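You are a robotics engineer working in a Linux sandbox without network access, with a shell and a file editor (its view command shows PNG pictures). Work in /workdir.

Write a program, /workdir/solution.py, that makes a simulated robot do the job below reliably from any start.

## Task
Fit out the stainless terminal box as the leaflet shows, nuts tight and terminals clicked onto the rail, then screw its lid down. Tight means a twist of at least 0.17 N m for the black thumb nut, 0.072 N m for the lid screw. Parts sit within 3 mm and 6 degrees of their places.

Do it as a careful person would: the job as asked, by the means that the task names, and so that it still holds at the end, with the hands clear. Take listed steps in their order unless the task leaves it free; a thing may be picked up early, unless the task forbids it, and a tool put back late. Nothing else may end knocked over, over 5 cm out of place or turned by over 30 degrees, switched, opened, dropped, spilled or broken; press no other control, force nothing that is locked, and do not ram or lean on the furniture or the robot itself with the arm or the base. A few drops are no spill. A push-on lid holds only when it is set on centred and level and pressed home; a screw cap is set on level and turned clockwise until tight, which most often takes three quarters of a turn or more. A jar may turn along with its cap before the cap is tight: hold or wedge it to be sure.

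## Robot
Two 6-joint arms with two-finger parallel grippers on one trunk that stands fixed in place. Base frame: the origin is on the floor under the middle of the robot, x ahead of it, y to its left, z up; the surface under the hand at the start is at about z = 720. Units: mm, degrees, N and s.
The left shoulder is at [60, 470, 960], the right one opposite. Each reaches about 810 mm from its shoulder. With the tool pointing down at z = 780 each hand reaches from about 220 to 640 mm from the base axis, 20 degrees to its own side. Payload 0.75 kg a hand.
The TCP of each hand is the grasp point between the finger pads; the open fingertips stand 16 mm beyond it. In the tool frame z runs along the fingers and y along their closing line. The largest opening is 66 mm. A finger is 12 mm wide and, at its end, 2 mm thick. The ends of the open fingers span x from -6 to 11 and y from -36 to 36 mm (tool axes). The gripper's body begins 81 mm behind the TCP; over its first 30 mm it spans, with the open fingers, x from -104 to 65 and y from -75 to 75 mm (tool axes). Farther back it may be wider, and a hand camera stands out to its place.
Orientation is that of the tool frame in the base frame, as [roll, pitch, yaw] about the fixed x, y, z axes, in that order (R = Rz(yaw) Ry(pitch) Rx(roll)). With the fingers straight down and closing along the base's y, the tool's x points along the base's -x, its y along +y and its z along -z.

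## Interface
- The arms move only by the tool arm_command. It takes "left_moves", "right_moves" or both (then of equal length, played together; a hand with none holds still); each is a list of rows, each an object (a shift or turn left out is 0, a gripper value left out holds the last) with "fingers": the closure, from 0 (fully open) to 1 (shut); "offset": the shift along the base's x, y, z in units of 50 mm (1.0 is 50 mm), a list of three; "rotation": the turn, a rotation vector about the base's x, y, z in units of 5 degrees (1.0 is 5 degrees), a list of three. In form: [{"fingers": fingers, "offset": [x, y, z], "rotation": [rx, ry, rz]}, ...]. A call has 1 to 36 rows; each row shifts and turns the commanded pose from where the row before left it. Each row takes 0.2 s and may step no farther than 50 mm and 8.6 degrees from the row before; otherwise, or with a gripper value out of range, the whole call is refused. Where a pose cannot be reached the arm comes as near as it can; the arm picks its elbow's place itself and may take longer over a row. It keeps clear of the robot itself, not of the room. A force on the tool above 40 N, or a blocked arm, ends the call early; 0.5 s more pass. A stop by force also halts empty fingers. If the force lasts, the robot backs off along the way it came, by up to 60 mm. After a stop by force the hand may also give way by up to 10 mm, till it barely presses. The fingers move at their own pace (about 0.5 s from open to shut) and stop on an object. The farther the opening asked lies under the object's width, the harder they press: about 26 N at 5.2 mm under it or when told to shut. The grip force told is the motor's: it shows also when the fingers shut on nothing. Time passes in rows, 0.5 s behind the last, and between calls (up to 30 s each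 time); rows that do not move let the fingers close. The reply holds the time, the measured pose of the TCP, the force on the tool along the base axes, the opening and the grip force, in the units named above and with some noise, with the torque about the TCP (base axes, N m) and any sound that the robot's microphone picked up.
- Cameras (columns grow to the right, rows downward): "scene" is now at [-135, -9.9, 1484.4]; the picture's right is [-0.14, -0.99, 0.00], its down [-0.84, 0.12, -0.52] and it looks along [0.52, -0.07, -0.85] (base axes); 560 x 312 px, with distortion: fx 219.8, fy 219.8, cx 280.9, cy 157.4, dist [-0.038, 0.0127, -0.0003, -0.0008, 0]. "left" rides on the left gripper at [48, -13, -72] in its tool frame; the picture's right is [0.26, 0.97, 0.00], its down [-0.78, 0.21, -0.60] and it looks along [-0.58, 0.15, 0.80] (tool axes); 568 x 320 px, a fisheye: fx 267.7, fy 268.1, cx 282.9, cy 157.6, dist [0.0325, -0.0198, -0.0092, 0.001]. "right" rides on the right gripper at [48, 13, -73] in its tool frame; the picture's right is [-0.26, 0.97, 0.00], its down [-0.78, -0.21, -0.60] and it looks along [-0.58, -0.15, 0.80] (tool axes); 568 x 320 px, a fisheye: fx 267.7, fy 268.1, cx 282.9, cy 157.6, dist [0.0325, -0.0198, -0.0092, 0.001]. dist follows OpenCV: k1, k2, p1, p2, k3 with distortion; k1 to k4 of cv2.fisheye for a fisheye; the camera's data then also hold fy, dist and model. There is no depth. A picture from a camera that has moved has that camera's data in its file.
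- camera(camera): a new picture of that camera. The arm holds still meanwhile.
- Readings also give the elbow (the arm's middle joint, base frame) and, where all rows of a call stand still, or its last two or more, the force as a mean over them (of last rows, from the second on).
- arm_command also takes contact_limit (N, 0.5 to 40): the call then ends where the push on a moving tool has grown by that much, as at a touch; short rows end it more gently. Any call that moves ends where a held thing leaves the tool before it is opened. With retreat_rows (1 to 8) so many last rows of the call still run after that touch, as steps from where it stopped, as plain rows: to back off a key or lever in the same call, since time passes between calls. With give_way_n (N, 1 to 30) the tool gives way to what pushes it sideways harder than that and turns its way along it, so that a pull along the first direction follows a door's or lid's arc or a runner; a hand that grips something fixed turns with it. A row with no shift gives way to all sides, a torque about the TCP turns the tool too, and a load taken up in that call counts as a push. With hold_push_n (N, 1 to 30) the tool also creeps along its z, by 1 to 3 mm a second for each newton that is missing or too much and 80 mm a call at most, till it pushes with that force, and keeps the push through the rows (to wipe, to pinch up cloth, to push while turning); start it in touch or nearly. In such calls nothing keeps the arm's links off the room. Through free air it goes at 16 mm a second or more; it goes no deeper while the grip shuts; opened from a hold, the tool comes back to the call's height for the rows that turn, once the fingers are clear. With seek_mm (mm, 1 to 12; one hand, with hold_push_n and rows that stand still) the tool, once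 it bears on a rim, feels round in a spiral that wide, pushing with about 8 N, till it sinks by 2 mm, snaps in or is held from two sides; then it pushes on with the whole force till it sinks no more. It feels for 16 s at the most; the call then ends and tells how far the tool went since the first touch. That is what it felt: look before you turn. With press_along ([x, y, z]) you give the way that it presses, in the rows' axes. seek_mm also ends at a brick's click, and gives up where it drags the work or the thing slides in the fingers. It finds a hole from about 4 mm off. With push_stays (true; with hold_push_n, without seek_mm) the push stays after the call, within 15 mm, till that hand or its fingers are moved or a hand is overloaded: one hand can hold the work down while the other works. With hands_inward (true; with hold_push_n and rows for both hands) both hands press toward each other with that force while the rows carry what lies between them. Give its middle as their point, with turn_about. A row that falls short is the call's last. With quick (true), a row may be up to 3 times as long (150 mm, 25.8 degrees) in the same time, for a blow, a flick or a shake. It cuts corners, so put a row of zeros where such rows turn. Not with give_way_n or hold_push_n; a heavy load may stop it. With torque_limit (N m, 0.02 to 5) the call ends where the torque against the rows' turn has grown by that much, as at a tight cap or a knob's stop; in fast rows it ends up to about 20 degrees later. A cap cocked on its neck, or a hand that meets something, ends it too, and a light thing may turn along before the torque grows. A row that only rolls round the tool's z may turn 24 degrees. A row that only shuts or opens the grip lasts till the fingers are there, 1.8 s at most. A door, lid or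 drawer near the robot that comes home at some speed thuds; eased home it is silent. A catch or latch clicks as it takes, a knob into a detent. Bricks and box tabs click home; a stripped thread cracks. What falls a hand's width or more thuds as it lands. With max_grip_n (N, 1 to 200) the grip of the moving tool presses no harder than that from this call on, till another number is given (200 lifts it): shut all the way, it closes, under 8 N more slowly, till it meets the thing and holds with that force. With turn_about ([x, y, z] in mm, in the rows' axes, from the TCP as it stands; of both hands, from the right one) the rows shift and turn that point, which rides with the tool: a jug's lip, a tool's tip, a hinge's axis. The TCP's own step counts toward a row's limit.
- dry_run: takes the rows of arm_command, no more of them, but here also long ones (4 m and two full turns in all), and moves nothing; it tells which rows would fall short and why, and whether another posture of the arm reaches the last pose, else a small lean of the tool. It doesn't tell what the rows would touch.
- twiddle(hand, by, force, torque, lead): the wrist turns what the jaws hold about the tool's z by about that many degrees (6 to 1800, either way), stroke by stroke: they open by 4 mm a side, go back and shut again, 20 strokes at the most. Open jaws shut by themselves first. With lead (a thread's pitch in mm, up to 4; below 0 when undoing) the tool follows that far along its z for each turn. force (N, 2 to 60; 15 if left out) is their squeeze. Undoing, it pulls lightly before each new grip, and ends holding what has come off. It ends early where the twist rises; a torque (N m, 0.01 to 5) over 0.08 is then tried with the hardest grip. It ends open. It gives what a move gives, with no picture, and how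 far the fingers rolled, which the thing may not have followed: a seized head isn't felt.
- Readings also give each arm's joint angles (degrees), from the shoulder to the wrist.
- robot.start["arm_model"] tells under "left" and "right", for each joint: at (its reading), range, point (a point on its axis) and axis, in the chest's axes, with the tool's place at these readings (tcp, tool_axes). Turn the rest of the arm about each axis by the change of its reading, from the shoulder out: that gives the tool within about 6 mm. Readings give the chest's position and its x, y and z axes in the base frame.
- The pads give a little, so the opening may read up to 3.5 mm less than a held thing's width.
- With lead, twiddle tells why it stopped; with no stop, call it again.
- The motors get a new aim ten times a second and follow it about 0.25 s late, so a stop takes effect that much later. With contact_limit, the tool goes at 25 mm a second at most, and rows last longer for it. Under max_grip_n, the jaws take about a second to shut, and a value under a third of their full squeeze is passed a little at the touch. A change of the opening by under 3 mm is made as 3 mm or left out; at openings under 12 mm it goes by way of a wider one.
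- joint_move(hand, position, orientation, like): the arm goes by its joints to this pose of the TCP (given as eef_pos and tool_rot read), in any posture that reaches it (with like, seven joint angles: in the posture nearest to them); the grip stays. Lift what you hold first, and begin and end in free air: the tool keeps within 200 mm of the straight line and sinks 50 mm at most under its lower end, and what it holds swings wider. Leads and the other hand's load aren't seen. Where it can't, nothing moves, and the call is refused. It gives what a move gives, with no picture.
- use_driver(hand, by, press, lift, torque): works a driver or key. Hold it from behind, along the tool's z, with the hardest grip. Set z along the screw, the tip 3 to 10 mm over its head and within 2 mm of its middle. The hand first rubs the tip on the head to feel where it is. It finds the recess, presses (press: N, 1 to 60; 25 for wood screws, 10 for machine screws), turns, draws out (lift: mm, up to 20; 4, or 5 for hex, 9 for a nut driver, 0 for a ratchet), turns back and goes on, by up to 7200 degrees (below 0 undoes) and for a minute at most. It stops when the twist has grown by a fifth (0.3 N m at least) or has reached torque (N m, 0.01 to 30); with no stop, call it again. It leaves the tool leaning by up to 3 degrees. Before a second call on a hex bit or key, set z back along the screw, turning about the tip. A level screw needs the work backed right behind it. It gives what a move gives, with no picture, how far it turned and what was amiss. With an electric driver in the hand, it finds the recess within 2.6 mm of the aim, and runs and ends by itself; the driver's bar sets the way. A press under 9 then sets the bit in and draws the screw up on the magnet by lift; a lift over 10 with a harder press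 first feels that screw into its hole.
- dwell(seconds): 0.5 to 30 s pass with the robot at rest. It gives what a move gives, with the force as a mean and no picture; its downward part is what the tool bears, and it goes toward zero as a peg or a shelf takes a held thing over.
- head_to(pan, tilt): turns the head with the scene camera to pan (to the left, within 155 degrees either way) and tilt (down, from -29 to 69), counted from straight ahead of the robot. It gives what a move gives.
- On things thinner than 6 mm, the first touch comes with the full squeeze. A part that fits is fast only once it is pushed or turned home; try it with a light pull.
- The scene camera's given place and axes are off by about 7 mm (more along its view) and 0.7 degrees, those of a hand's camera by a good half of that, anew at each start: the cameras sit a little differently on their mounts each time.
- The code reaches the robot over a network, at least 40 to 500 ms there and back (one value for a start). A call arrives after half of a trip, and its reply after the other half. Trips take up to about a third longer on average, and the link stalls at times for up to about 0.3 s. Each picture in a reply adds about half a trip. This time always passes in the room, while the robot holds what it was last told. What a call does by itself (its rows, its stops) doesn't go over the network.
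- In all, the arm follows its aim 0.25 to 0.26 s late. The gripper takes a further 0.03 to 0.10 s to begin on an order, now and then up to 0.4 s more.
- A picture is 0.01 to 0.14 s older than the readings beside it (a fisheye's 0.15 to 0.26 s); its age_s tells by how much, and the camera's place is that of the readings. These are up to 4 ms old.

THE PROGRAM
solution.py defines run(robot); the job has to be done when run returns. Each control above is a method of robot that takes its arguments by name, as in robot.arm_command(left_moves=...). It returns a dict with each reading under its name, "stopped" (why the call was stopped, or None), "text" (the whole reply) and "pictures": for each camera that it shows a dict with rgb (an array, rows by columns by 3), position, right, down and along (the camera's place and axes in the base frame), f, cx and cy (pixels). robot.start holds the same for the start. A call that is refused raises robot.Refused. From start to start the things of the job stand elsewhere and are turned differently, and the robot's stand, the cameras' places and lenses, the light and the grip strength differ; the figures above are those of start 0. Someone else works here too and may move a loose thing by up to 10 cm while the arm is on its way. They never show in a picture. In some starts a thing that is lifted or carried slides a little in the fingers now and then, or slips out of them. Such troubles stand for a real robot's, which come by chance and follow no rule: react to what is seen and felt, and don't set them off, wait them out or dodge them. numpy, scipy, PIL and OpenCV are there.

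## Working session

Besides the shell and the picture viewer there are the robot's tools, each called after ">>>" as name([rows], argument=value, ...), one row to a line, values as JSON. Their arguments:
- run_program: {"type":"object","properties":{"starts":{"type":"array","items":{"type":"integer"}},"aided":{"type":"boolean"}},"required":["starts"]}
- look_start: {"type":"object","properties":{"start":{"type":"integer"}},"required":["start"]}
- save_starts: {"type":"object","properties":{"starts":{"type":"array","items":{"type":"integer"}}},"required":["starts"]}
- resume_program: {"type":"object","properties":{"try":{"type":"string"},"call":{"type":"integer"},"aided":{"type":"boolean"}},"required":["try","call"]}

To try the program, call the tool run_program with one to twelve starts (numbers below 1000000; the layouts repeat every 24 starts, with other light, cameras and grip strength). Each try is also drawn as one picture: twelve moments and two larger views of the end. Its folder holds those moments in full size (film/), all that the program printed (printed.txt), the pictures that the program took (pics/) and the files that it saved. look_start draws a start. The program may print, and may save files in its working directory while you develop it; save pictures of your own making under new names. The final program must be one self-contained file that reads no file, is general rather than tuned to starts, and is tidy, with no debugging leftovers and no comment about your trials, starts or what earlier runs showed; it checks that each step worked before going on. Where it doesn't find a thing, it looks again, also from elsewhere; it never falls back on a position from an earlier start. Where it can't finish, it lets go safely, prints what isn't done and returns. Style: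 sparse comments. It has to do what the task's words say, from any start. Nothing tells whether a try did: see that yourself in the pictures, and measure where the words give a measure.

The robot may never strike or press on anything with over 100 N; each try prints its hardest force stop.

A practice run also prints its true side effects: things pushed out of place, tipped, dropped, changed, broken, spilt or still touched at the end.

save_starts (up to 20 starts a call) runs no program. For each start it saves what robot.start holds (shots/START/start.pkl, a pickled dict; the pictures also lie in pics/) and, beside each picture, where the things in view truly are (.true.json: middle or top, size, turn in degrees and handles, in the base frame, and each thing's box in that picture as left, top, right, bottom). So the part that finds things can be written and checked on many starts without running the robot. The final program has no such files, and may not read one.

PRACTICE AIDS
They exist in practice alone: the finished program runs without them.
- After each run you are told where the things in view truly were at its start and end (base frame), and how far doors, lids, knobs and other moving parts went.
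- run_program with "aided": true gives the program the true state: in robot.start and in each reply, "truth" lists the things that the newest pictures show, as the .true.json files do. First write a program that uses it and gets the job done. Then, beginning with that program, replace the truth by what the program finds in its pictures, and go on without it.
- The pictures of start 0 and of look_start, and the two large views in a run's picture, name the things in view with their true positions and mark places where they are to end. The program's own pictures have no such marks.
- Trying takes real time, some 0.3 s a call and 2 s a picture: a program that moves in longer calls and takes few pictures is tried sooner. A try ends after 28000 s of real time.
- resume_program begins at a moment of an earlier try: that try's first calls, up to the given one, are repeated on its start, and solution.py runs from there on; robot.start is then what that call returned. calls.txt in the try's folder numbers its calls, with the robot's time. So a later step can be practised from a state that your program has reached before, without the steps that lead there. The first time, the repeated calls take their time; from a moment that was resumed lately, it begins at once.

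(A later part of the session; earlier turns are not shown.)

```bash
cd /workdir && wc -l src/*.py && cat src/a_geom.py src/b_kin.py src/c_parts.py
```

```text
   182 src/a_geom.py
    71 src/b_kin.py
   139 src/c_parts.py
   123 src/d_belief.py
   233 src/e_arm.py
   324 src/f_see.py
   203 src/g_scene.py
   297 src/h_plan.py
   321 src/i_hand.py
   290 src/j_job.py
  2183 total
from functools import cached_property, lru_cache, partial

import cv2
import numpy as np
from scipy import ndimage
from scipy.spatial import ConvexHull
from scipy.spatial.transform import Rotation

TABLE = 720.0
EX, EY, EZ = np.eye(3)


# ---------------------------------------------------------------- poses

def unit(v):
    v = np.asarray(v, float)
    return v / np.maximum(np.linalg.norm(v, axis=-1, keepdims=True), 1e-12)


def turn(v):
    """Rotation matrix of a rotation vector in degrees."""
    return cv2.Rodrigues(np.radians(np.asarray(v, float)))[0]


def turn_of(R):
    return Rotation.from_matrix(R).as_rotvec(degrees=True)


def pose(p=(0, 0, 0), R=None):
    T = np.eye(4)
    T[:3, 3] = p
    if R is not None:
        T[:3, :3] = R
    return T


def shift(x=0.0, y=0.0, z=0.0):
    return pose((x, y, z))


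def spin(x=0.0, y=0.0, z=0.0):
    return pose(R=turn((x, y, z)))


def inv(T):
    return pose(-T[:3, :3].T @ T[:3, 3], T[:3, :3].T)


def apply(T, P):
    return np.asarray(P, float) @ T[:3, :3].T + T[:3, 3]


def nudge(T, d):
    """Shift by d[:3] and turn by d[3:] about the pose's own origin, in base axes."""
    return pose(T[:3, 3] + d[:3], turn(d[3:]) @ T[:3, :3])


def gap(A, B):
    """The nudge that takes B to A."""
    return np.r_[A[:3, 3] - B[:3, 3], turn_of(A[:3, :3] @ B[:3, :3].T)]


def heading(v):
    return np.degrees(np.arctan2(v[1], v[0]))


def wrap(a, period=360.0):
    return (a + period / 2) % period - period / 2


# ---------------------------------------------------------------- solids

class Solid:
    """A convex body with its sharp edges; round ones also know their axis."""

    def __init__(self, points, edges=()):
        self.points = np.asarray(points, float)
        self.edges = np.asarray(edges, int).reshape(-1, 2)
        self.barrel = None
        planes = ConvexHull(self.points).equations
        self.planes = planes[np.unique(planes.round(4) + 0.0, axis=0, return_index=True)[1]]


def arrange(points, axes):
    return np.asarray(points, float)[..., [axes.index(a) for a in "xyz"]]


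def prism(outline, lo, hi, axes="xyz"):
    n = len(outline)
    points = [(u, v, w) for w in (lo, hi) for u, v in outline]
    edges = [e for i in range(n) for e in ((i, (i + 1) % n), (n + i, n + (i + 1) % n), (i, n + i))]
    return Solid(arrange(points, axes), edges)


def block(x0, x1, y0, y1, z0, z1):
    return prism([(x0, y0), (x1, y0), (x1, y1), (x0, y1)], z0, z1)


def circle(u, v, r, n=16):
    a = (np.arange(n) + 0.5) * 2 * np.pi / n
    r = r * (1 + 3.3 / n ** 2)
    return np.c_[u + r * np.cos(a), v + r * np.sin(a)]


def cylinder(u, v, r, lo, hi, axes="xyz", n=16):
    s = prism(circle(u, v, r, n), lo, hi, axes)
    s.edges = s.edges[np.abs(s.edges[:, 0] - s.edges[:, 1]) != n]
    s.barrel = (arrange((u, v, lo), axes), arrange((u, v, hi), axes), r)
    return s


def decal(outline, w, axes="xyz"):
    return arrange([(u, v, w) for u, v in outline], axes)


def rect(u0, u1, v0, v1):
    return [(u0, v0), (u1, v0), (u1, v1), (u0, v1)]


class Model:
    """A rigid part: convex solids, flat marks on them, and points along all its edges."""

    def __init__(self, solids, marks=(), step=2.0):
        self.solids = solids
        self.planes = np.concatenate([s.planes for s in solids])
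        self.first = np.cumsum([0] + [len(s.planes) for s in solids[:-1]])
        self.corners = np.concatenate([s.points for s in solids])
        self.middle = (self.corners.min(0) + self.corners.max(0)) / 2
        self.radius = np.linalg.norm(self.corners - self.middle, axis=1).max()
        lines = [(s.points[a], s.points[b], True) for s in solids for a, b in s.edges]
        lines += [(p[i - 1], p[i], False) for p in marks for i in range(len(p))]
        ends = np.array([l[:2] for l in lines]).reshape(-1, 2, 3)
        count = np.maximum(1, np.linalg.norm(ends[:, 1] - ends[:, 0], axis=1) // step).astype(int)
        line = np.repeat(np.arange(len(lines)), count)
        frac = np.concatenate([(np.arange(c) + 0.5) / c for c in count] + [[]])
        along = ends[line, 1] - ends[line, 0]
        P, T = ends[line, 0] + along * frac[:, None], unit(along)
        keep = ~np.array([l[2] for l in lines], bool)[line] | self.creased(P, T)
        self.P, self.T = P[keep], T[keep]

    def depth(self, P):
        """Signed distance to the surface, negative inside (a lower bound outside)."""
        d = P @ self.planes[:, :3].T + self.planes[:, 3]
        return np.maximum.reduceat(d, self.first, axis=1).min(1)

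    def creased(self, P, T):
        u = unit(np.cross(T, (0.31, 0.57, 0.76)))
        v = np.cross(T, u)
        inside = sum((self.depth(P + 0.05 * (np.cos(a) * u + np.sin(a) * v)) < 0).astype(int)
                     for a in np.arange(24) * np.pi / 12)
        return (inside != 12) & (inside != 24)

    def entry(self, eye, rays):
        """How far along each ray the part begins (inf: missed)."""
        out = np.full(len(rays), np.inf)
        to = self.middle - eye
        near = np.linalg.norm(np.cross(unit(rays), to), axis=1) < self.radius
        if near.any():
            slope = rays[near] @ self.planes[:, :3].T
            slope[np.abs(slope) < 1e-9] = 1e-9
            t = -(self.planes[:, :3] @ eye + self.planes[:, 3]) / slope
            t_in = np.maximum.reduceat(np.where(slope < 0, t, 0), self.first, axis=1)
            t_out = np.minimum.reduceat(np.where(slope > 0, t, np.inf), self.first, axis=1)
            out[near] = np.where(t_in < t_out - 1e-4, t_in, np.inf).min(1)
        return out

    def limbs(self, eye):
        """Points on the outlines of the round solids, as seen from eye."""
        P, T = [np.zeros((0, 3))], [np.zeros((0, 3))]
        for s in self.solids:
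            if s.barrel:
                a, b, r = s.barrel
                axis = unit(b - a)
                e = eye - a - axis * ((eye - a) @ axis)
                c = r / max(np.linalg.norm(e), 1e-6)
                if c < 0.5:
                    n = int(min(12, max(1, np.linalg.norm(b - a) // 1.5)))
                    for side in (-1, 1):
                        out = c * unit(e) + side * np.sqrt(1 - c * c) * np.cross(axis, unit(e))
                        P.append(a + r * out + np.outer((np.arange(n) + 0.5) / n, b - a))
                        T.append(np.tile(axis, (n, 1)))
        return np.concatenate(P), np.concatenate(T)


# ---------------------------------------------------------------- arm kinematics, in the shoulder's frame

UPPER_ARM, FOREARM, HAND = np.array([59.55, 0.0, 300.0]), 300.0, 199.8
CRANK = np.degrees(np.arctan2(UPPER_ARM[0], UPPER_ARM[2]))
JOINT_AXES = (2, 1, 1, 2, 1, 2)
JOINT_LOW = np.array([-110, -60, CRANK + 14, -125, 16, -166])
JOINT_HIGH = np.array([110, 69, 150, 125, 119, 166])


def rotations(axis, degrees):
    a = np.radians(degrees)
    R = np.zeros(np.shape(a) + (3, 3))
    i, j = (axis + 1) % 3, (axis + 2) % 3
    R[..., axis, axis] = 1
    R[..., i, i] = R[..., j, j] = np.cos(a)
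    R[..., j, i] = np.sin(a)
    R[..., i, j] = -R[..., j, i]
    return R


def chain(q):
    """Tool pose, joint axes and points on them, for any stack of joint angles."""
    R, p = np.eye(3), np.zeros(q.shape[:-1] + (3,))
    axes, points = [], []
    for j, link in enumerate((0 * EZ, UPPER_ARM, FOREARM * EZ, 0 * EZ, 0 * EZ, HAND * EZ)):
        R = R @ rotations(JOINT_AXES[j], q[..., j])
        axes.append(R[..., JOINT_AXES[j]])
        points.append(p)
        p = p + R @ link
    T = np.zeros(q.shape[:-1] + (4, 4))
    T[..., :3, :3], T[..., :3, 3], T[..., 3, 3] = R, p, 1
    return T, np.stack(axes, -2), np.stack(points, -2)


def forward(q):
    return chain(q)[0]


def backward(T):
    """Joint angles, elbow up, for any stack of tool poses; the elbow's is nan out of reach."""
    R = T[..., :3, :3]
    w = T[..., :3, 3] - HAND * R[..., 2]
    r, a = np.hypot(w[..., 0], w[..., 1]), np.linalg.norm(UPPER_ARM)
    c = (r ** 2 + w[..., 2] ** 2 - a ** 2 - FOREARM ** 2) / (2 * a * FOREARM)
    bend = np.arccos(np.clip(c, -1, 1))
    waist = np.degrees(np.arctan2(w[..., 1], w[..., 0]))
    shoulder = np.degrees(np.arctan2(r, w[..., 2]) - np.arctan2(FOREARM * np.sin(bend), a + FOREARM * np.cos(bend))) - CRANK
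    elbow = np.degrees(bend) + CRANK
    M = np.swapaxes(rotations(2, waist) @ rotations(1, shoulder + elbow), -1, -2) @ R
    wrist = np.degrees([np.arctan2(M[..., 1, 2], M[..., 0, 2]), np.arccos(np.clip(M[..., 2, 2], -1, 1)),
                        np.arctan2(M[..., 2, 1], -M[..., 2, 0])])
    return np.stack([waist, shoulder, np.where(c <= 1, elbow, np.nan), *wrist], -1)


def joint_jacobian(q):
    """Nudge of the tool per degree of each joint."""
    T, axes, points = chain(q)
    return np.r_[np.radians(np.cross(axes, T[:3, 3] - points)).T, axes.T]


def within_range(q, slack=0.0):
    return ((q > JOINT_LOW - slack) & (q < JOINT_HIGH + slack)).all(-1)


def refine(q, T, sigma):
    """Rounded joint readings made finer by a reading of the tool's pose."""
    w = 1 / np.repeat(sigma, 3)
    A = np.r_[joint_jacobian(q) * w[:, None], np.eye(6) / 0.04]
    return q + np.linalg.lstsq(A, np.r_[gap(T, forward(q)) * w, np.zeros(6)], rcond=None)[0]


# ---------------------------------------------------------------- the parts, each in its own frame

SIGNS = (-1, 1)
HALF_TURN = [np.eye(4), spin(z=180)]
ANY_TURN = [spin(z=a) for a in range(0, 360, 15)]


class Grasp:
    """A tool pose in a part's frame; a final one will do for fitting, a skew one is approached in another pose."""

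    def __init__(self, tool, width, cost, final, approach=None):
        self.tool, self.width, self.cost, self.final = tool, width, cost, final
        self.square, self.approach = approach is None, tool if approach is None else approach
        self.opening = min(65, width + 11)


def grip(point, axis, width, cost=0.0, depths=(0,), final=True, leans=range(0, 360, 10), aside=0.0):
    """Grasps that shut along one axis of a part, the tips at or past a point, with any lean about that axis."""
    y = np.asarray(axis, float)
    z = -EZ if abs(y[2]) < 0.5 else -EX
    return [Grasp(pose(point + along * d, np.c_[np.cross(side * y, along), side * y, along]) @ inv(pose(TIP + aside * EX)),
                  width, cost + 0.25 * (max(depths) - d), final)
            for along in (turn(y * lean) @ z for lean in leans) for side in SIGNS for d in depths]


def low_grip(x, y, floor, width, cost=0.0):
    """Grasps from above, across y, whose lower corner comes down to a level at (x, y)."""
    grasps = grip((x, y, 0), EY, width, cost, leans=range(-55, 60, 5))
    for g in grasps:
        slope = g.tool[2, 0]
        g.tool[:] = g.tool @ shift(x=np.sign(slope) * np.interp(abs(slope), (0.2, 0.5, 0.7), (0, 3.8, 5.5)))
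        g.tool[2, 3] += floor + 5 * abs(slope) - apply(g.tool, TIP)[2]
    return grasps


class Kind:
    def __init__(self, name, model, rests=((0, 0, 0),), twins=HALF_TURN[:1], grips=(), mass=0.01, spot=None, margin=0, clarity=1.0):
        self.name, self.model, self.twins, self.mass = name, model, twins, mass
        self.spot, self.margin, self.clarity = spot, margin, clarity
        self.rests = [self.resting(turn(r)) for r in rests]
        self.grasps = sum(grips, [])

    def resting(self, R):
        middle = R @ self.model.middle
        return pose((-middle[0], -middle[1], -(self.model.corners @ R[2]).min()), R)

    def nearest_rest(self, T):
        """The pose into which the part settles on the table from about T."""
        up = max(((rest @ twin)[2, :3] for rest in self.rests for twin in self.twins), key=lambda u: u @ T[2, :3])
        tilt = np.cross(T[:3, :3] @ up, EZ)
        R = turn(unit(tilt) * np.degrees(np.arccos(min(1, up @ T[2, :3])))) @ T[:3, :3]
        return shift(*apply(T, self.model.middle)[:2], TABLE) @ self.resting(R)


TIP = np.array([3.85, 0.0, 15.3])
BENCH = (-520, 600, -265, 290)
STUDS = [(-78, 0), (78, 0)]
LID_HOLES = [(-108, 63), (108, -63), (108, 63), (-108, -63)]
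NOTCHES = (-45, 45)
BOX_TOP, POST_TOP, STUD_TOP, NOTCH_FLOOR = 73.5, 9.0, 30.0, 39.4
PLATE_TOP, RAIL_FLOOR, RAIL_TOP, LID_SEAT, LID_THICKNESS = 12.0, 13.5, 27.0, 66.0, 10.5
ROW = ["green", "grey", "grey", "grey", "blue", "blue", "red", "green", "white"]
ROW_PITCH = 13.0


def box_model():
    solids = [block(-120, 120, -75, 75, 0, 2), block(-120, 120, 73.5, 75, 0, BOX_TOP),
              block(-120, 120, -75, -73.5, 0, NOTCH_FLOOR), block(-30, 30, -75, -73.5, NOTCH_FLOOR, BOX_TOP)]
    for a in SIGNS:
        solids += [block(a * 120, a * 118.5, -75, 75, 0, BOX_TOP), block(a * 60, a * 120, -75, -73.5, NOTCH_FLOOR, BOX_TOP),
                   cylinder(a * 78, 0, 3, POST_TOP, STUD_TOP, n=8), cylinder(a * 78, 0, 4.8, 2, POST_TOP, n=8)]
        for b in SIGNS:
            solids += [block(a * 99.3, a * 116.7, b * 54.3, b * 71.7, 60, BOX_TOP),
                       block(a * 121, a * 132.5, b * 45.4, b * 87.5, 0, 13.2), block(a * 90.4, a * 121, b * 76, b * 87.5, 0, 13.2)]
    return Model(solids, [decal(circle(x, y, 2.5, 12), BOX_TOP) for x, y in LID_HOLES], 3)


def rail_model():
    solids = [block(-92, 92, -11.6, 11.6, 0, 1.5), block(-62, -59, -17.2, 17.2, 15, 34)]
    for a in SIGNS:
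        solids += [block(-92, 92, a * 11.6, a * 13.1, 0, 13.5), block(-92, 92, a * 11.6, a * 17.5, 13.5, 15)]
    return Model(solids, [decal(circle(x, y, 3.5), 1.5) for x, y in STUDS], 3)


def leaflet_model():
    up, back = np.array([0.53, 0.848]), np.array([2.0, 0.0])
    cuts = np.linspace(0, 297, 9)
    return Model([prism([a * up, b * up, b * up + back, a * up + back], -210, 210, "xzy") for a, b in zip(cuts, cuts[1:])], step=12)


TRUNK = Model([block(-60, 182, -600, 600, 785, 835)] + [cylinder(60, 470 * a, 95, 835, 1000) for a in SIGNS], step=200)
BOX = Kind("box", box_model())
LEAFLET = Kind("leaflet", leaflet_model(), margin=10)
STRIP = Kind("screw strip", Model([block(-72, 72, -12, 12, 0, 12.5), Solid(block(-92, 92, -11, 11, 0, 7).points)], step=4))
STAND = Kind("driver stand", Model([block(-16, 16, -16, 16, 6, 78), block(-25, 25, -17, 17, 0, 6), Solid(cylinder(0, 0, 5, 78, 108, n=8).points),
                                    Solid(cylinder(0, 0, 17, 108, 228, n=8).points)], step=4), margin=5)
PLATE = Kind(
    "mounting plate",
    Model([block(-94, 94, -50, 50, 0, 3), block(-35, 35, 33.7, 45.9, 3, 20)],
          [decal(circle(x, y, 3.5), 3) for x, y in STUDS] + [decal(rect(-58.8, 58.8, -40, -28), 3)], 3),
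    grips=[grip((x, 39.8, 9), EY, 12, abs(x) / 10, leans=range(-45, 50, 5)) for x in (-20, 0, 20)],
    mass=0.15, spot=((0, -34, 3), 0), clarity=0.85)
RAIL = Kind(
    "rail", rail_model(),
    grips=[grip((x, 0, 8), EY, 35, abs(x) / 10, leans=range(-50, 55, 5)) for x in (-20, 0, 20)]
    + [grip((-60.5, 0, 18), EX, 3, 4, final=False, leans=range(-50, 55, 5))],
    mass=0.06, spot=((-60.5, 0, 29), 2), clarity=0.85)
LID = Kind(
    "lid",
    Model([block(-124, 124, -79, 79, 0, 10.5), block(-23, 23, -7.5, 7.5, 16, 35.6)],
          [decal(circle(x, y, 2.7), 10.5) for x, y in LID_HOLES] + [decal(rect(a * 35, a * 95.5, -52.2, 52.2), 10.5) for a in SIGNS], 4),
    twins=HALF_TURN, mass=0.3, clarity=0.85,
    grips=[grip((0, 0, 21), EY, 15, leans=range(-50, 55, 5)), grip((0, 0, 22), EX, 46, 1, leans=range(-50, 55, 5))])
TERMINAL = Kind(
    "terminal",
    Model([prism([(-24, 5), (24, 5), (24, 25), (16, 33), (-16, 33), (-24, 25)], -6, 6, "yzx")]
          + [block(-6, 6, a * 24, a * 18.1, 0, 5) for a in SIGNS], step=1.5),
    rests=[(0, 90, 0), (0, 0, 0), (0, 180, 0), (90, 0, 0)], twins=HALF_TURN,
    grips=[grip((0, 0, 14), EY, 48, depths=(0, 2.5)),
           grip((0, 0, 19), EZ, 28, 1, (2.5,), False), grip((0, 0, 19), EX, 12, 1, (3,), False, range(0, 360, 30))])
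NUT = Kind(
    "thumb nut", Model([cylinder(0, 0, 12, 16, 28, n=24), cylinder(0, 0, 7, 0, 16)], [decal(circle(0, 0, 3.2), 28)], 1.5),
    rests=[(0, 0, 0), (0, 90, 0), (0, 180, 0)], twins=ANY_TURN,
    grips=[grip((0, 0, 22), EY, 24, depths=(3,))])
ENTRY = Kind(
    "cable entry",
    Model([block(-19, 19, -9, 0, 0, 23.6), block(-14.5, 14.5, 0, 4, 0, 33.6), block(-19, 19, 4, 13, 0, 33.6),
           cylinder(0, 12, 8, -14, -9, "xzy", n=12)], step=1.5),
    rests=[(0, 0, 0), (-90, 0, 0), (0, 90, 0), (0, 180, 0)],
    grips=[grip((0, -0.5, 14), EY, 27, depths=(2,)),
           grip((0, 6, 16), EX, 38, 1, (2,), False)])
SCREW = Kind(
    "lid screw", Model([cylinder(0, 0, 4, 0, 4, n=12), cylinder(0, 0, 2, -17.5, 0, n=8)], step=1),
    rests=[(0, 83.5, 0)], twins=ANY_TURN, mass=0.002, clarity=0.7,
    grips=[grip((0, 0, 2), EY, 8, depths=(d,), leans=range(0, 360, 5), aside=a) for a, d in ((-2.4, 2.8), (0, 3.3), (2.4, 2.8))])
NUT_TURNING = low_grip(0, 0, 22, 24) + low_grip(3, 0, 24, 24, 2) + low_grip(-3, 0, 24, 24, 2)
SCREW_TURNING = low_grip(0, 0, 0.8, 8)
```

```bash
cd /workdir && cat src/d_belief.py src/e_arm.py
```

```text
# ---------------------------------------------------------------- where things are, and how surely

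def lever(r):
    """Carries a nudge over to a point that lies r farther on the same body."""
    A = np.eye(6)
    A[:3, 3:] = np.radians(np.cross(np.eye(3), r)).T
    return A


def both(R):
    return np.kron(np.eye(2), R)


def spread(*sigma):
    """Covariance of a nudge from (shift, turn) or from all six deviations."""
    return np.diag(np.repeat(sigma, 6 // len(sigma)).astype(float) ** 2)


class Belief:
    """A Kalman filter over the errors of all frames: arms, cameras and parts."""

    def __init__(self):
        self.P, self.frames = np.zeros((0, 0)), []

    def add(self, frame):
        self.frames.append(frame)
        self.P = np.pad(self.P, (0, 6))
        return slice(len(self.P) - 6, len(self.P))

    def save(self):
        return self.P.copy(), [dict(vars(f)) for f in self.frames]

    def restore(self, saved):
        self.P = saved[0].copy()
        for frame, values in zip(self.frames, saved[1]):
            vars(frame).update(values)

    def observe(self, H, information, z):
        PH = self.P @ H.T
        gain = PH @ np.linalg.solve(np.eye(6) + information @ H @ PH, information)
        self.P -= gain @ PH.T
        self.P = (self.P + self.P.T) / 2
        step = gain @ z
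        for frame in self.frames:
            frame.correct(step[frame.slot])


class Frame:
    """A pose in its parent's frame; its error is a nudge in the parent's axes."""

    def __init__(self, belief, parent=None, local=np.eye(4), doubt=spread(0, 0)):
        self.belief, self.slot = belief, belief.add(self)
        self.reset(parent, local, doubt)

    def reset(self, parent, local, doubt):
        self.parent, self.local = parent, local
        P = self.belief.P
        P[self.slot] = P[:, self.slot] = 0
        P[self.slot, self.slot] = doubt

    def loosen(self, doubt):
        self.belief.P[self.slot, self.slot] += doubt

    def correct(self, step):
        self.local = nudge(self.local, step)

    def freedom(self):
        return np.eye(6)

    def pose(self):
        return self.local if self.parent is None else self.parent.pose() @ self.local

    def jacobian(self):
        if self.parent is None:
            return np.zeros((6, len(self.belief.P)))
        T = self.parent.pose()
        J = lever(T[:3, :3] @ self.local[:3, 3]) @ self.parent.jacobian()
        J[:, self.slot] += both(T[:3, :3]) @ self.freedom()
        return J

    def against(self, other):
        """Jacobian of this frame's nudge relative to another frame, in base axes."""
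        return self.jacobian() - lever(self.pose()[:3, 3] - other.pose()[:3, 3]) @ other.jacobian()

    def within(self, other):
        return inv(other.pose()) @ self.pose()

    def attach(self, parent, doubt):
        A = both(parent.pose()[:3, :3]).T @ self.against(parent)
        P = self.belief.P
        rows = A @ P
        self.parent, self.local = parent, self.within(parent)
        P[self.slot], P[:, self.slot] = rows, rows.T
        P[self.slot, self.slot] = rows @ A.T + doubt

    def pin(self, local, *sigma):
        """Takes in that the frame has this local pose, so exactly along each axis."""
        H = np.zeros((6, len(self.belief.P)))
        H[:, self.slot] = np.eye(6)
        self.belief.observe(H, np.linalg.inv(spread(*sigma)), gap(local, self.local))


class Thing(Frame):
    """A part; it has no parent while its place is unknown."""

    def __init__(self, belief, kind, colour):
        super().__init__(belief)
        self.kind, self.model, self.colour = kind, kind.model, colour
        self.fitted, self.handled, self.turned, self.failures = False, False, 0.0, 0
        self.shades, self.votes, self.last_seen = [], 0.0, None

    def __str__(self):
        return f"{self.colour} terminal" if self.kind is TERMINAL else self.kind.name

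    def middle(self):
        return apply(self.pose(), self.model.middle)

    def forget(self):
        self.last_seen = self.middle()
        self.reset(None, np.eye(4), spread(0, 0))
        self.fitted, self.votes, self.turned = False, 0.0, 0.0


# ---------------------------------------------------------------- one arm

class Trouble(Exception):
    """A step did not go as it should."""


def finger_solids():
    tip = [(-1.2, 0, 15.3), (8.9, 0, 15.3), (8.9, 1, 15.3), (-1.2, 1, 15.3)]
    waist = [(-17.2, 4.3, -30), (17.7, 4.3, -30), (17.7, 22, -30), (-12, 22, -30)]
    root = [(-24.5, 7, -55), (-22, 30, -56), (21, 8, -75), (23, 29, -78), (-22, 9.5, -76), (-22, 30, -76)]
    knuckle = [(17.5 + 9 * np.cos(a), y, -48.7 + 9 * np.sin(a)) for a in np.radians([-60, -20, 20, 60, 100]) for y in (4.5, 30)]
    flank = 0.45 * np.array(tip[2]) + 0.55 * np.array(waist[2])
    return [(np.array(tip + waist + [flank]), [(0, 1), (0, 4), (2, 8)]), (np.array(waist + root + knuckle), [])]


@lru_cache(maxsize=8)
def finger_model(width):
    return Model([Solid((P + (0, width / 2, 0)) * (1, side, 1), edges) for P, edges in finger_solids() for side in SIGNS], step=1)


def camera_pose(picture):
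    u, _, v = np.linalg.svd(np.c_[picture["right"], picture["down"], picture["along"]])
    return pose(picture["position"], u @ v)


class Joints(Frame):
    """The chain of joints; its errors are the offsets of their readings."""

    def __init__(self, belief, base):
        super().__init__(belief, base, doubt=spread(1.5, 0.6, 0.6, 3, 2.5, 3))
        self.q, self.offset = np.zeros(6), np.zeros(6)

    def set(self, q):
        self.q, self.local = q, forward(q + self.offset)

    def correct(self, step):
        self.offset = self.offset + step
        self.set(self.q)

    def freedom(self):
        return joint_jacobian(self.q + self.offset)


class Arm:
    """Drives soft joints with friction: a joint stays put until its aim has left a band round it."""

    SAG = np.array([0, 0.135, 0.14, 0.7, 0.42, 0])
    BAND = np.array([0.2, 0.65, 0.42, 0.15, 0.14, 0.3])
    STIFFNESS = np.array([1.3, 3.6, 3.8, 1.0, 1.75, 0.45])
    JITTER = np.array([0.08, 0.2, 0.3, 0.12, 0.12, 0.2])
    SLACK = spread(0.3, 0.07)

    def __init__(self, robot, belief, world, side):
        self.robot, self.side = robot, side
        start, left = robot.start, side == "left"
        model = start["arm_model"][side]
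        chest = np.array(start["chest position"])
        self.shoulder = chest + model["point"][1]
        self.signs = np.array([-1, 1, 1, -1, 1, -1]) if left else np.ones(6)
        self.home = np.array([35 if left else -35, -25, 105, 0, 85, 0.0])
        picture = start["pictures"][side]
        self.nominal_mount = inv(pose(chest + model["tcp"], np.transpose(model["tool_axes"]))) @ camera_pose(picture)
        self.base = Frame(belief, world, pose(self.shoulder), spread(2.5, 0.35))
        self.joints = Joints(belief, self.base)
        self.tool = Frame(belief, self.joints, doubt=self.SLACK)
        self.camera = Frame(belief, self.tool, self.nominal_mount, spread(2.7, 0.45))
        self.held, self.grasp, self.load, self.holding_width, self.sightings = None, None, 0.0, 0.0, 0
        self.lag = np.c_[np.zeros(6), self.BAND]
        self.lag_doubt = np.array([np.diag([0.15, 0.3 * b]) ** 2 for b in self.BAND])
        self.read(start)
        self.aim = self.q + self.sag(self.q)
        self.opening, self.anchored, self.sounds = 66.0, False, ""

    @property
    def q(self):
        return self.joints.q

    def pose(self):
        return self.tool.pose()

    def poses(self, q):
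        return self.base.pose() @ forward(q + self.joints.offset) @ self.tool.local

    def solve(self, T):
        return backward(inv(self.base.pose()) @ T @ inv(self.tool.local)) - self.joints.offset

    def read(self, reply):
        side = self.side
        R = Rotation.from_euler("xyz", reply[side + "_tool_rot"], degrees=True).as_matrix()
        q = np.delete(reply[side + "_joint angles"], 2) * self.signs
        self.moved(refine(q, pose(reply[side + "_eef_pos"] - self.shoulder, R), (0.04, 0.03)))
        self.reply, self.width = reply, reply[side + "_gripper_width"]

    def moved(self, q):
        """The part of the tool's error that no offset explains changes with the posture."""
        keep = np.exp(-np.abs(q - self.q).max() / 40)
        P, slot = self.tool.belief.P, self.tool.slot
        P[slot] *= keep
        P[:, slot] *= keep
        self.tool.loosen((1 - keep ** 2) * self.SLACK)
        self.tool.local = nudge(np.eye(4), keep * gap(self.tool.local, np.eye(4)))
        self.joints.set(q)

    def picture(self):
        picture = self.robot.camera(camera=self.side)["pictures"][self.side]
        self.moved(refine(self.q, shift(*-self.shoulder) @ camera_pose(picture) @ inv(self.nominal_mount), (0.04, 0.01)))
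        return picture

    def torques(self, q, force, point):
        """Joint torques (N m) with which the tool puts out a force at a point of its own frame."""
        T, axes, points = chain(q)
        return np.cross(axes, apply(T, point) - points) @ force / 1000

    def sag(self, q):
        T, axes, points = chain(q)
        masses = [(1, 0.8, 0.3 * points[1] + 0.7 * points[2]), (2, 0.74, 0.45 * points[2] + 0.55 * points[3]),
                  (4, 0.3, apply(T, (0, 0, -150))), (5, 0.6, apply(T, (-24, 0, -100)))]
        weight = sum(m * np.cross(axes, c - points)[:, 2] * (np.arange(6) <= j) for j, m, c in masses) * 9.81e-3
        return self.SAG * weight + self.lag[:, 0] + self.torques(q, 9.81 * self.load * EZ, TIP) / self.STIFFNESS

    def rows(self, aims, openings):
        rows, last = [], self.aim
        for aim, opening in zip(aims, openings):
            for n in range(1, 60):
                T = forward(np.linspace(last, aim, n + 1))
                steps = np.array([gap(b, a) for a, b in zip(T, T[1:])])
                if (np.linalg.norm(steps.reshape(-1, 2, 3), axis=2) < (49, 8.4)).all():
                    break
            fingers = float(np.clip(1 - opening / 66, 0, 1))
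            rows += [{"offset": (d[:3] / 50).tolist(), "rotation": (d[3:] / 5).tolist(), "fingers": fingers} for d in steps]
            last = aim
        return rows

    def send(self, aims, openings, **options):
        aims = np.array(aims)
        if not np.isfinite(aims).all():
            raise Trouble("a pose is out of reach")
        aims[:, 2] = np.maximum(aims[:, 2], CRANK + 6)
        rows, self.opening = self.rows(aims, openings), openings[-1]
        for i in range(0, len(rows), 36):
            reply = self.robot.arm_command(**{self.side + "_moves": rows[i:i + 36]}, **options)
            self.read(reply)
            self.sounds += " ".join(line for line in reply["text"].lower().splitlines() if "heard" in line)
            if reply["stopped"] or "now the measured one" in reply["text"]:
                self.aim, self.anchored = self.q, False
                raise Trouble(reply["stopped"] or "the arm fell short")
        self.aim = aims[-1]

    def follow(self, path, rest=0, push=None, learn=False, jaws=None, **options):
        """Leads the joints along a path, putting out a push; jaws = (n, opening) works the fingers after n postures."""
        start = at = self.q
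        aims, way = [self.aim], np.zeros(6)
        for q, force in zip(path, np.broadcast_to(0 if push is None else push, (len(path), 3))):
            way = np.sign(q - at) * ((np.abs(q - at) > 0.06) | (way * (q - at) > 0))
            at = np.where(way, q, at)
            extra = self.torques(at, force, TIP) / self.STIFFNESS
            aims.append(at + self.sag(at) + extra + np.where(way, way, np.clip(extra / self.BAND, -1, 1)) * self.lag[:, 1])
        n, opening = jaws or (0, self.opening)
        aims = aims[1:n + 1] + aims[n if jaws else 1:] + aims[-1:] * rest
        self.send(aims, [self.opening] * n + [opening] * (len(aims) - n), **options)
        self.lag_doubt[:, 0, 0] += min(0.14, 0.015 + 0.003 * np.abs(self.q - start).max()) ** 2
        if learn:
            self.learn(way * (way * (self.q - start) > 0.04), way)

    def learn(self, went, way):
        """Sag and friction of each joint, from how far it came to rest behind its aim in free air."""
        behind = self.aim - self.q - self.sag(self.q)
        for j in range(6):
            h = np.array([1.0, way[j] or np.sign(behind[j])])
            miss = behind[j] - h[1] * self.lag[j, 1]
            if went[j] or miss * h[1] > 0:
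                P = self.lag_doubt[j]
                gain = P @ h / (h @ P @ h + self.JITTER[j] ** 2)
                self.lag[j] += gain * np.clip(miss, -0.8, 0.8)
                self.lag_doubt[j] = P - np.outer(gain, h @ P) + np.diag([0, 0.01 ** 2])
        self.lag[:, 1] = np.clip(self.lag[:, 1], 0.5 * self.BAND, 1.7 * self.BAND)

    def anchor(self):
        """In free air, makes the robot's commanded pose the one that is reckoned with here."""
        aim = self.q + self.sag(self.q)
        T = forward(aim)
        try:
            self.read(self.robot.joint_move(hand=self.side, position=(T[:3, 3] + self.shoulder).tolist(), like=list(self.reply[self.side + "_joint angles"]),
                                            orientation=Rotation.from_matrix(T[:3, :3]).as_euler("xyz", degrees=True).tolist()))
        except self.robot.Refused:
            return
        self.aim, self.anchored = aim, True

    def straight(self, T, step=14.0):
        """Joint path along a straight line, eased at both ends."""
        here = self.pose()
        d = gap(T, here)
        n = int(max(np.linalg.norm(d[:3]) / step, np.linalg.norm(d[3:]) / 6)) + 1
        n += n > 1
        return self.solve(np.array([nudge(here, d * f) for f in (1 - np.cos(np.arange(1, n + 1) * np.pi / n)) / 2]))

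    def line(self, T, step=14.0, **options):
        self.follow(self.straight(T, step), **options)

    def miss(self, T, point, tolerance):
        return gap(T @ pose(point), self.pose() @ pose(point)) / tolerance

    def toward(self, T, point, tolerance):
        """A posture at about T that leaves the coarser joints alone where it can."""
        miss, choices = self.miss(T, point, tolerance), []
        J = lever(self.pose()[:3, :3] @ point) @ both(self.base.pose()[:3, :3]) @ self.joints.freedom() / tolerance[:, None]
        for free in ([3, 4, 5], [0, 3, 4, 5], [1, 3, 4, 5], [0, 1, 3, 4, 5], [0, 2, 3, 4, 5], list(range(6))):
            A, step = J[:, free], np.zeros(6)
            step[free] = np.linalg.solve(A.T @ A + 0.05 * np.eye(len(free)), A.T @ miss)
            choices.append((np.sum((miss - J @ step) ** 2) + np.sum((0.6 * A * self.JITTER[free]) ** 2), step))
        return self.q + min(choices, key=lambda c: c[0])[1]

    def settle(self, T, across=0.8, height=1.5, angle=1.5, point=TIP, tries=4, learn=True, push=None):
        """Corrects the pose by the readings, and tells whether it is within the tolerances."""
        tolerance = np.array([across, across, height, *np.broadcast_to(angle, 3)])
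        urge = np.zeros(6)
        for _ in range(tries):
            if np.abs(self.miss(T, point, tolerance)).max() < 1:
                return True
            start = self.q
            step = self.toward(T, point, tolerance) - start
            urge *= urge * step > 0
            self.follow([start + step + urge], learn=learn, push=push)
            urge += 0.35 * self.BAND * np.sign(step) * (np.abs(step) > 0.06) * ((self.q - start) * step < 0.4 * step ** 2)
        return np.abs(self.miss(T, point, tolerance)).max() < 1

    def jaws(self, opening, **options):
        self.send([self.aim], [opening], **options)

    def snapped(self):
        return "snap" in self.sounds or "click" in self.sounds
```

```bash
cd /workdir && cat src/g_scene.py
```

```text
# ---------------------------------------------------------------- the bench and all that is on it

class Bench:
    """What is known of the work: keeps the things' poses up with the pictures."""

    def __init__(self, robot):
        self.robot, self.belief = robot, Belief()
        self.world = Frame(self.belief)
        self.arms = [Arm(robot, self.belief, self.world, side) for side in ("right", "left")]

        def make(kind, colour, count=1):
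            return [Thing(self.belief, kind, colour) for _ in range(count)]

        (self.box,), (self.leaflet,) = make(BOX, "steel"), make(LEAFLET, "pale")
        (self.plate,), (self.rail,), (self.lid,) = make(PLATE, "orange"), make(RAIL, "steel"), make(LID, "steel")
        (self.strip,), (self.stand,) = make(STRIP, "pale"), make(STAND, "pale")
        self.terminals = [Thing(self.belief, TERMINAL, colour) for colour in ROW]
        self.nuts, self.entries, self.screws = make(NUT, "black", 2), make(ENTRY, "black", 2), make(SCREW, "steel", 7)
        self.fixtures = [self.box, self.leaflet, self.stand, self.strip]
        self.parts = [self.plate, self.lid, self.rail] + self.terminals + self.entries + self.nuts + self.screws
        self.things = self.fixtures + self.parts
        self.hints = []

    def known(self):
        return [t for t in self.things if t.parent is not None]

    def screens(self, view, thing):
        return view.screens + [(t.model, t) for t in self.known() if t is not thing and view.faces(t)]

    def snap(self, arm):
        view = View(arm.picture(), arm.camera, [(finger_model(round(arm.width, 1)), arm.tool)])
        view.q, view.arm = arm.q, arm
        return view

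    def look(self, arm, first=(), find=False):
        """Takes a picture with a hand's camera; tells for each thing in sight whether it was where expected."""
        return self.study(self.snap(arm), first, find)

    def check_fingers(self, view):
        fingers, tool = view.screens[0]
        if view.arm.held is None and view.arm.width > 25:
            track(view, tool, fingers, [], 0.6)

    def study(self, view, first, find):
        self.view = view
        self.check_fingers(view)
        things = [t for t in self.known() if t is not self.leaflet and not (t.fitted and t.kind in (NUT, SCREW)) and view.faces(t)
                  and view.distance(t.middle()) < 420 + t.model.radius]
        seen = {}
        for thing in sorted(things, key=lambda t: (first.index(t) if t in first else len(first), view.distance(t.middle()) / t.model.radius))[:None if find else 8]:
            seen[thing] = self.follow(view, thing, thing in first and find)
        if find or any(t.parent is None for t in seen):
            self.discover(view)
        return seen

    def follow(self, view, thing, closely):
        """Tracks a thing; a loose one that does not look as it should is forgotten."""
        screens = self.screens(view, thing)
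        if thing in (self.strip, self.stand):
            thing.loosen(spread(0.7, 0.7, 0.2, 0, 0, 0.3))
        if thing.parent is not self.world or thing in self.fixtures:
            return track(view, thing, thing.model, screens, 0.36 if thing.colour in ("steel", "black") else 0.55)
        for slack, least in ((0.1, 0.55), (5, 0.45))[closely:]:
            doubt = spread(slack, slack, 0, 0, 0, min(12, 40 * slack / thing.model.radius))
            thing.loosen(doubt)
            quality = track(view, thing, thing.model, screens, least, keep=5)
            if quality:
                break
            thing.loosen(-doubt)
        clarity = thing.kind.clarity
        if (quality or 0) < 0.8 * clarity:
            likeness = self.likeness(view, thing)
            if closely and quality is False or likeness is not None and likeness + (quality or 0.45 * clarity) < 1.33 * clarity:
                thing.forget()
                return False
        if quality:
            self.inspect(view, thing)
        return quality

    def hidden(self, view, but=None):
        masks = [view.silhouette(t.model, t.pose()) for t in self.known() if t is not but and view.faces(t)]
        return view.blind | grow(sum(masks, np.zeros(view.blind.shape)) > 0, 2)

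    def likeness(self, view, thing):
        """How well the thing's colour fills its silhouette and no more; None where much of it is hidden."""
        shape, shown = view.silhouette(thing.model, thing.pose()) > 0.5, ~self.hidden(view, thing)
        if (shape & shown).sum() < max(25, 0.6 * shape.sum()) or not view.inside(view.project(thing.middle())):
            return None
        evidence, rim = view.evidence(thing.colour) * shown, grow(shape, int(2 + np.sqrt(shape.sum()) / 9)) & ~shape
        return evidence[shape].sum() / ((shape & shown).sum() + evidence[rim].sum()) + 0.15 * (thing.colour == "steel")

    def shade(self, view, model, T):
        shape = ~grow(view.silhouette(model, T) < 0.5, 1) & ~view.blind
        return np.percentile(view.tones[0][..., 2][shape], 65) if shape.any() else 0.0

    def inspect(self, view, thing):
        """Gathers what the outline does not tell: grey or white, and which end is which."""
        if thing.colour in ("grey", "white"):
            thing.shades.append(self.shade(view, thing.model, thing.pose()))
        if thing.kind.spot:
            point, channel = thing.kind.spot
            U = view.project(apply(thing.pose(), [point, apply(spin(z=180), point)]))
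            if view.inside(U).all() and not view.blind[tuple(U.round().astype(int).T[::-1])].any():
                here, there = (cv2.getRectSubPix(view.tones[0][..., channel].copy(), (3, 3), tuple(u)).min() for u in U)
                thing.votes += (there - here) * 300 / view.distance(thing.middle())
                if thing.votes < 0:
                    thing.local, thing.votes = thing.local @ spin(z=180), -thing.votes

    def off_bench(self, view):
        """The pixels outside the mat's outline, and those that show the robot's trunk."""
        mat = np.zeros(view.blind.shape, np.uint8)
        if view.tones[1].any():
            cv2.fillConvexPoly(mat, cv2.convexHull(cv2.findNonZero(view.tones[1].astype(np.uint8))), 1)
        rays = view.rays(view.grid[::4, ::4])
        trunk = np.isfinite(TRUNK.entry(view.eye.pose()[:3, 3], rays.reshape(-1, 3))).reshape(rays.shape[:2])
        return (mat == 0) | (cv2.resize(trunk.astype(np.uint8), tuple(view.size)) > 0)

    def discover(self, view, among=None, reach=520):
        """Looks for the things whose place is unknown."""
        beyond = self.off_bench(view)
        hidden = beyond | self.hidden(view)
        for colours in (["orange"], ["green"], ["blue"], ["red"], ["steel", "black", "grey", "white"]):
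            evidence = {c: view.evidence(c) for c in colours}
            for _ in range(2):
                before, strange = hidden, []
                for centre, blob in blobs(evidence[colours[0]], hidden, 14):
                    missing = [t for t in among or self.parts if t.parent is None and t.colour in colours]
                    place = view.on_level(centre, TABLE + 5)
                    if missing and view.distance(place) < reach and (blob & ~hidden).sum() > 0.6 * blob.sum():
                        if self.name_blob(view, missing, evidence, hidden, centre, blob):
                            hidden = beyond | self.hidden(view)
                        elif (grow(blob, 1) & hidden).sum() < 0.3 * blob.sum():
                            strange.append((colours, place, blob.sum() * (view.distance(place) / view.f[0]) ** 2))
                if hidden is before:
                    break
            self.hints += strange

    def suspects(self, thing):
        """Places where something like this thing showed without being made out, the likeliest first."""
        area = np.prod(np.sort(np.ptp(thing.model.corners, axis=0))[1:])
        places = np.array([p for colours, p, size in self.hints if thing.colour in colours and 0.12 * area < size < 2.5 * area]).reshape(-1, 3)
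        for other in self.known():
            places = places[other.model.depth(apply(inv(other.pose()), places)) > 14]
        places, found = places[on_bench(self.box.pose(), places, -10)], []
        while len(places) and len(found) < 5:
            near = np.linalg.norm(places - places[:, None], axis=2) < 15 + thing.model.radius
            found.append(places[near[near.sum(1).argmax()]].mean(0))
            places = places[~near[near.sum(1).argmax()]]
        return found

    def name_blob(self, view, missing, evidence, hidden, centre, blob):
        light = np.percentile(view.tones[0][..., 2][blob], 60)
        scale = view.f[0] / view.distance(view.on_level(centre, TABLE))
        best = (0.0, None, None)
        for kind, colour in {t.kind: t.colour for t in missing}.items():
            size = blob.sum() / (kind.model.radius * scale) ** 2
            if size < 0.12 or size > 7 or (light > -0.05 if colour == "black" else light < -0.55 and colour in ("grey", "white")):
                continue
            if kind is SCREW and (grow(blob, 1) & hidden).sum() > 0.08 * blob.sum():
                continue
            seeds = [centre]
            if size > 2.6 and kind.model.radius < 40 or not blob[tuple(centre.round().astype(int)[::-1])]:
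                seeds.append(np.array(cv2.minMaxLoc(cv2.distanceTransform(blob.astype(np.uint8), cv2.DIST_L2, 3))[3], float))
            for seed in seeds:
                score, T = recognise(view, kind, evidence[colour], hidden, seed, blob.sum())
                best = max(best, (score + 0.25 * (1 - kind.clarity), T, kind), key=lambda b: b[0])
        score, T, kind = best
        if score < 0.72:
            return False
        white = kind is TERMINAL and self.shade(view, kind.model, T) > 0.5
        place = apply(T, kind.model.middle)
        self.settle(view, min((t for t in missing if t.kind is kind), key=lambda t: (
            (t.colour == "white") != white, 130 if t.last_seen is None else np.linalg.norm(t.last_seen - place))), T)
        return True

    def settle(self, view, thing, T):
        """Enters a thing that rests on the table about at T."""
        thing.reset(view.eye, inv(view.eye.pose()) @ T, spread(0, 0))
        thing.attach(self.world, spread(4, 4, 20, 5, 5, 5))
        thing.pin(thing.local, 1e3, 1e3, 0.15, 0.2, 0.2, 1e3)
        thing.shades = []
        if track(view, thing, thing.model, self.screens(view, thing), 0.4, search=thing.model.radius > 40):
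            self.inspect(view, thing)

    def overview(self, picture, widen=1.0):
        """Finds the large things in a picture from the head: the box, its neighbours, then the loose ones."""
        view = View(picture, Frame(self.belief, self.world, camera_pose(picture), spread(5, 0.6)))
        blank = View({**picture, "rgb": cv2.morphologyEx(view.rgb, cv2.MORPH_CLOSE, np.ones((13, 13), np.uint8))}, view.eye)
        areas = [(self.box, (480, 0), -90, (55, 60, 3)), (self.leaflet, (220, 0), 0, (28, 45, 6)),
                 (self.strip, (80, -265), -90, (10, 10, 2)), (self.stand, (0, -385), 0, (10, 10, 2))]
        for thing, place, yaw, size in areas:
            if thing.parent is None and (thing is self.box or self.box.parent):
                x, y = np.add(place, 0 if thing is self.box else self.box.pose()[:2, 3])
                a, b, c = np.multiply(size, widen)
                thing.reset(self.world, shift(x, y, TABLE) @ spin(z=yaw), spread(a, b, 0.1, 0.05, 0.05, c))
                if not track(blank if thing is self.leaflet else view, thing, thing.model, self.screens(view, thing), 0.35, budget=40000):
                    thing.forget()
                elif thing in (self.strip, self.stand):
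                    thing.loosen(spread(6, 6, 0, 0, 0, 2))
        self.discover(view, self.parts[:3], 2000)
        return view
```

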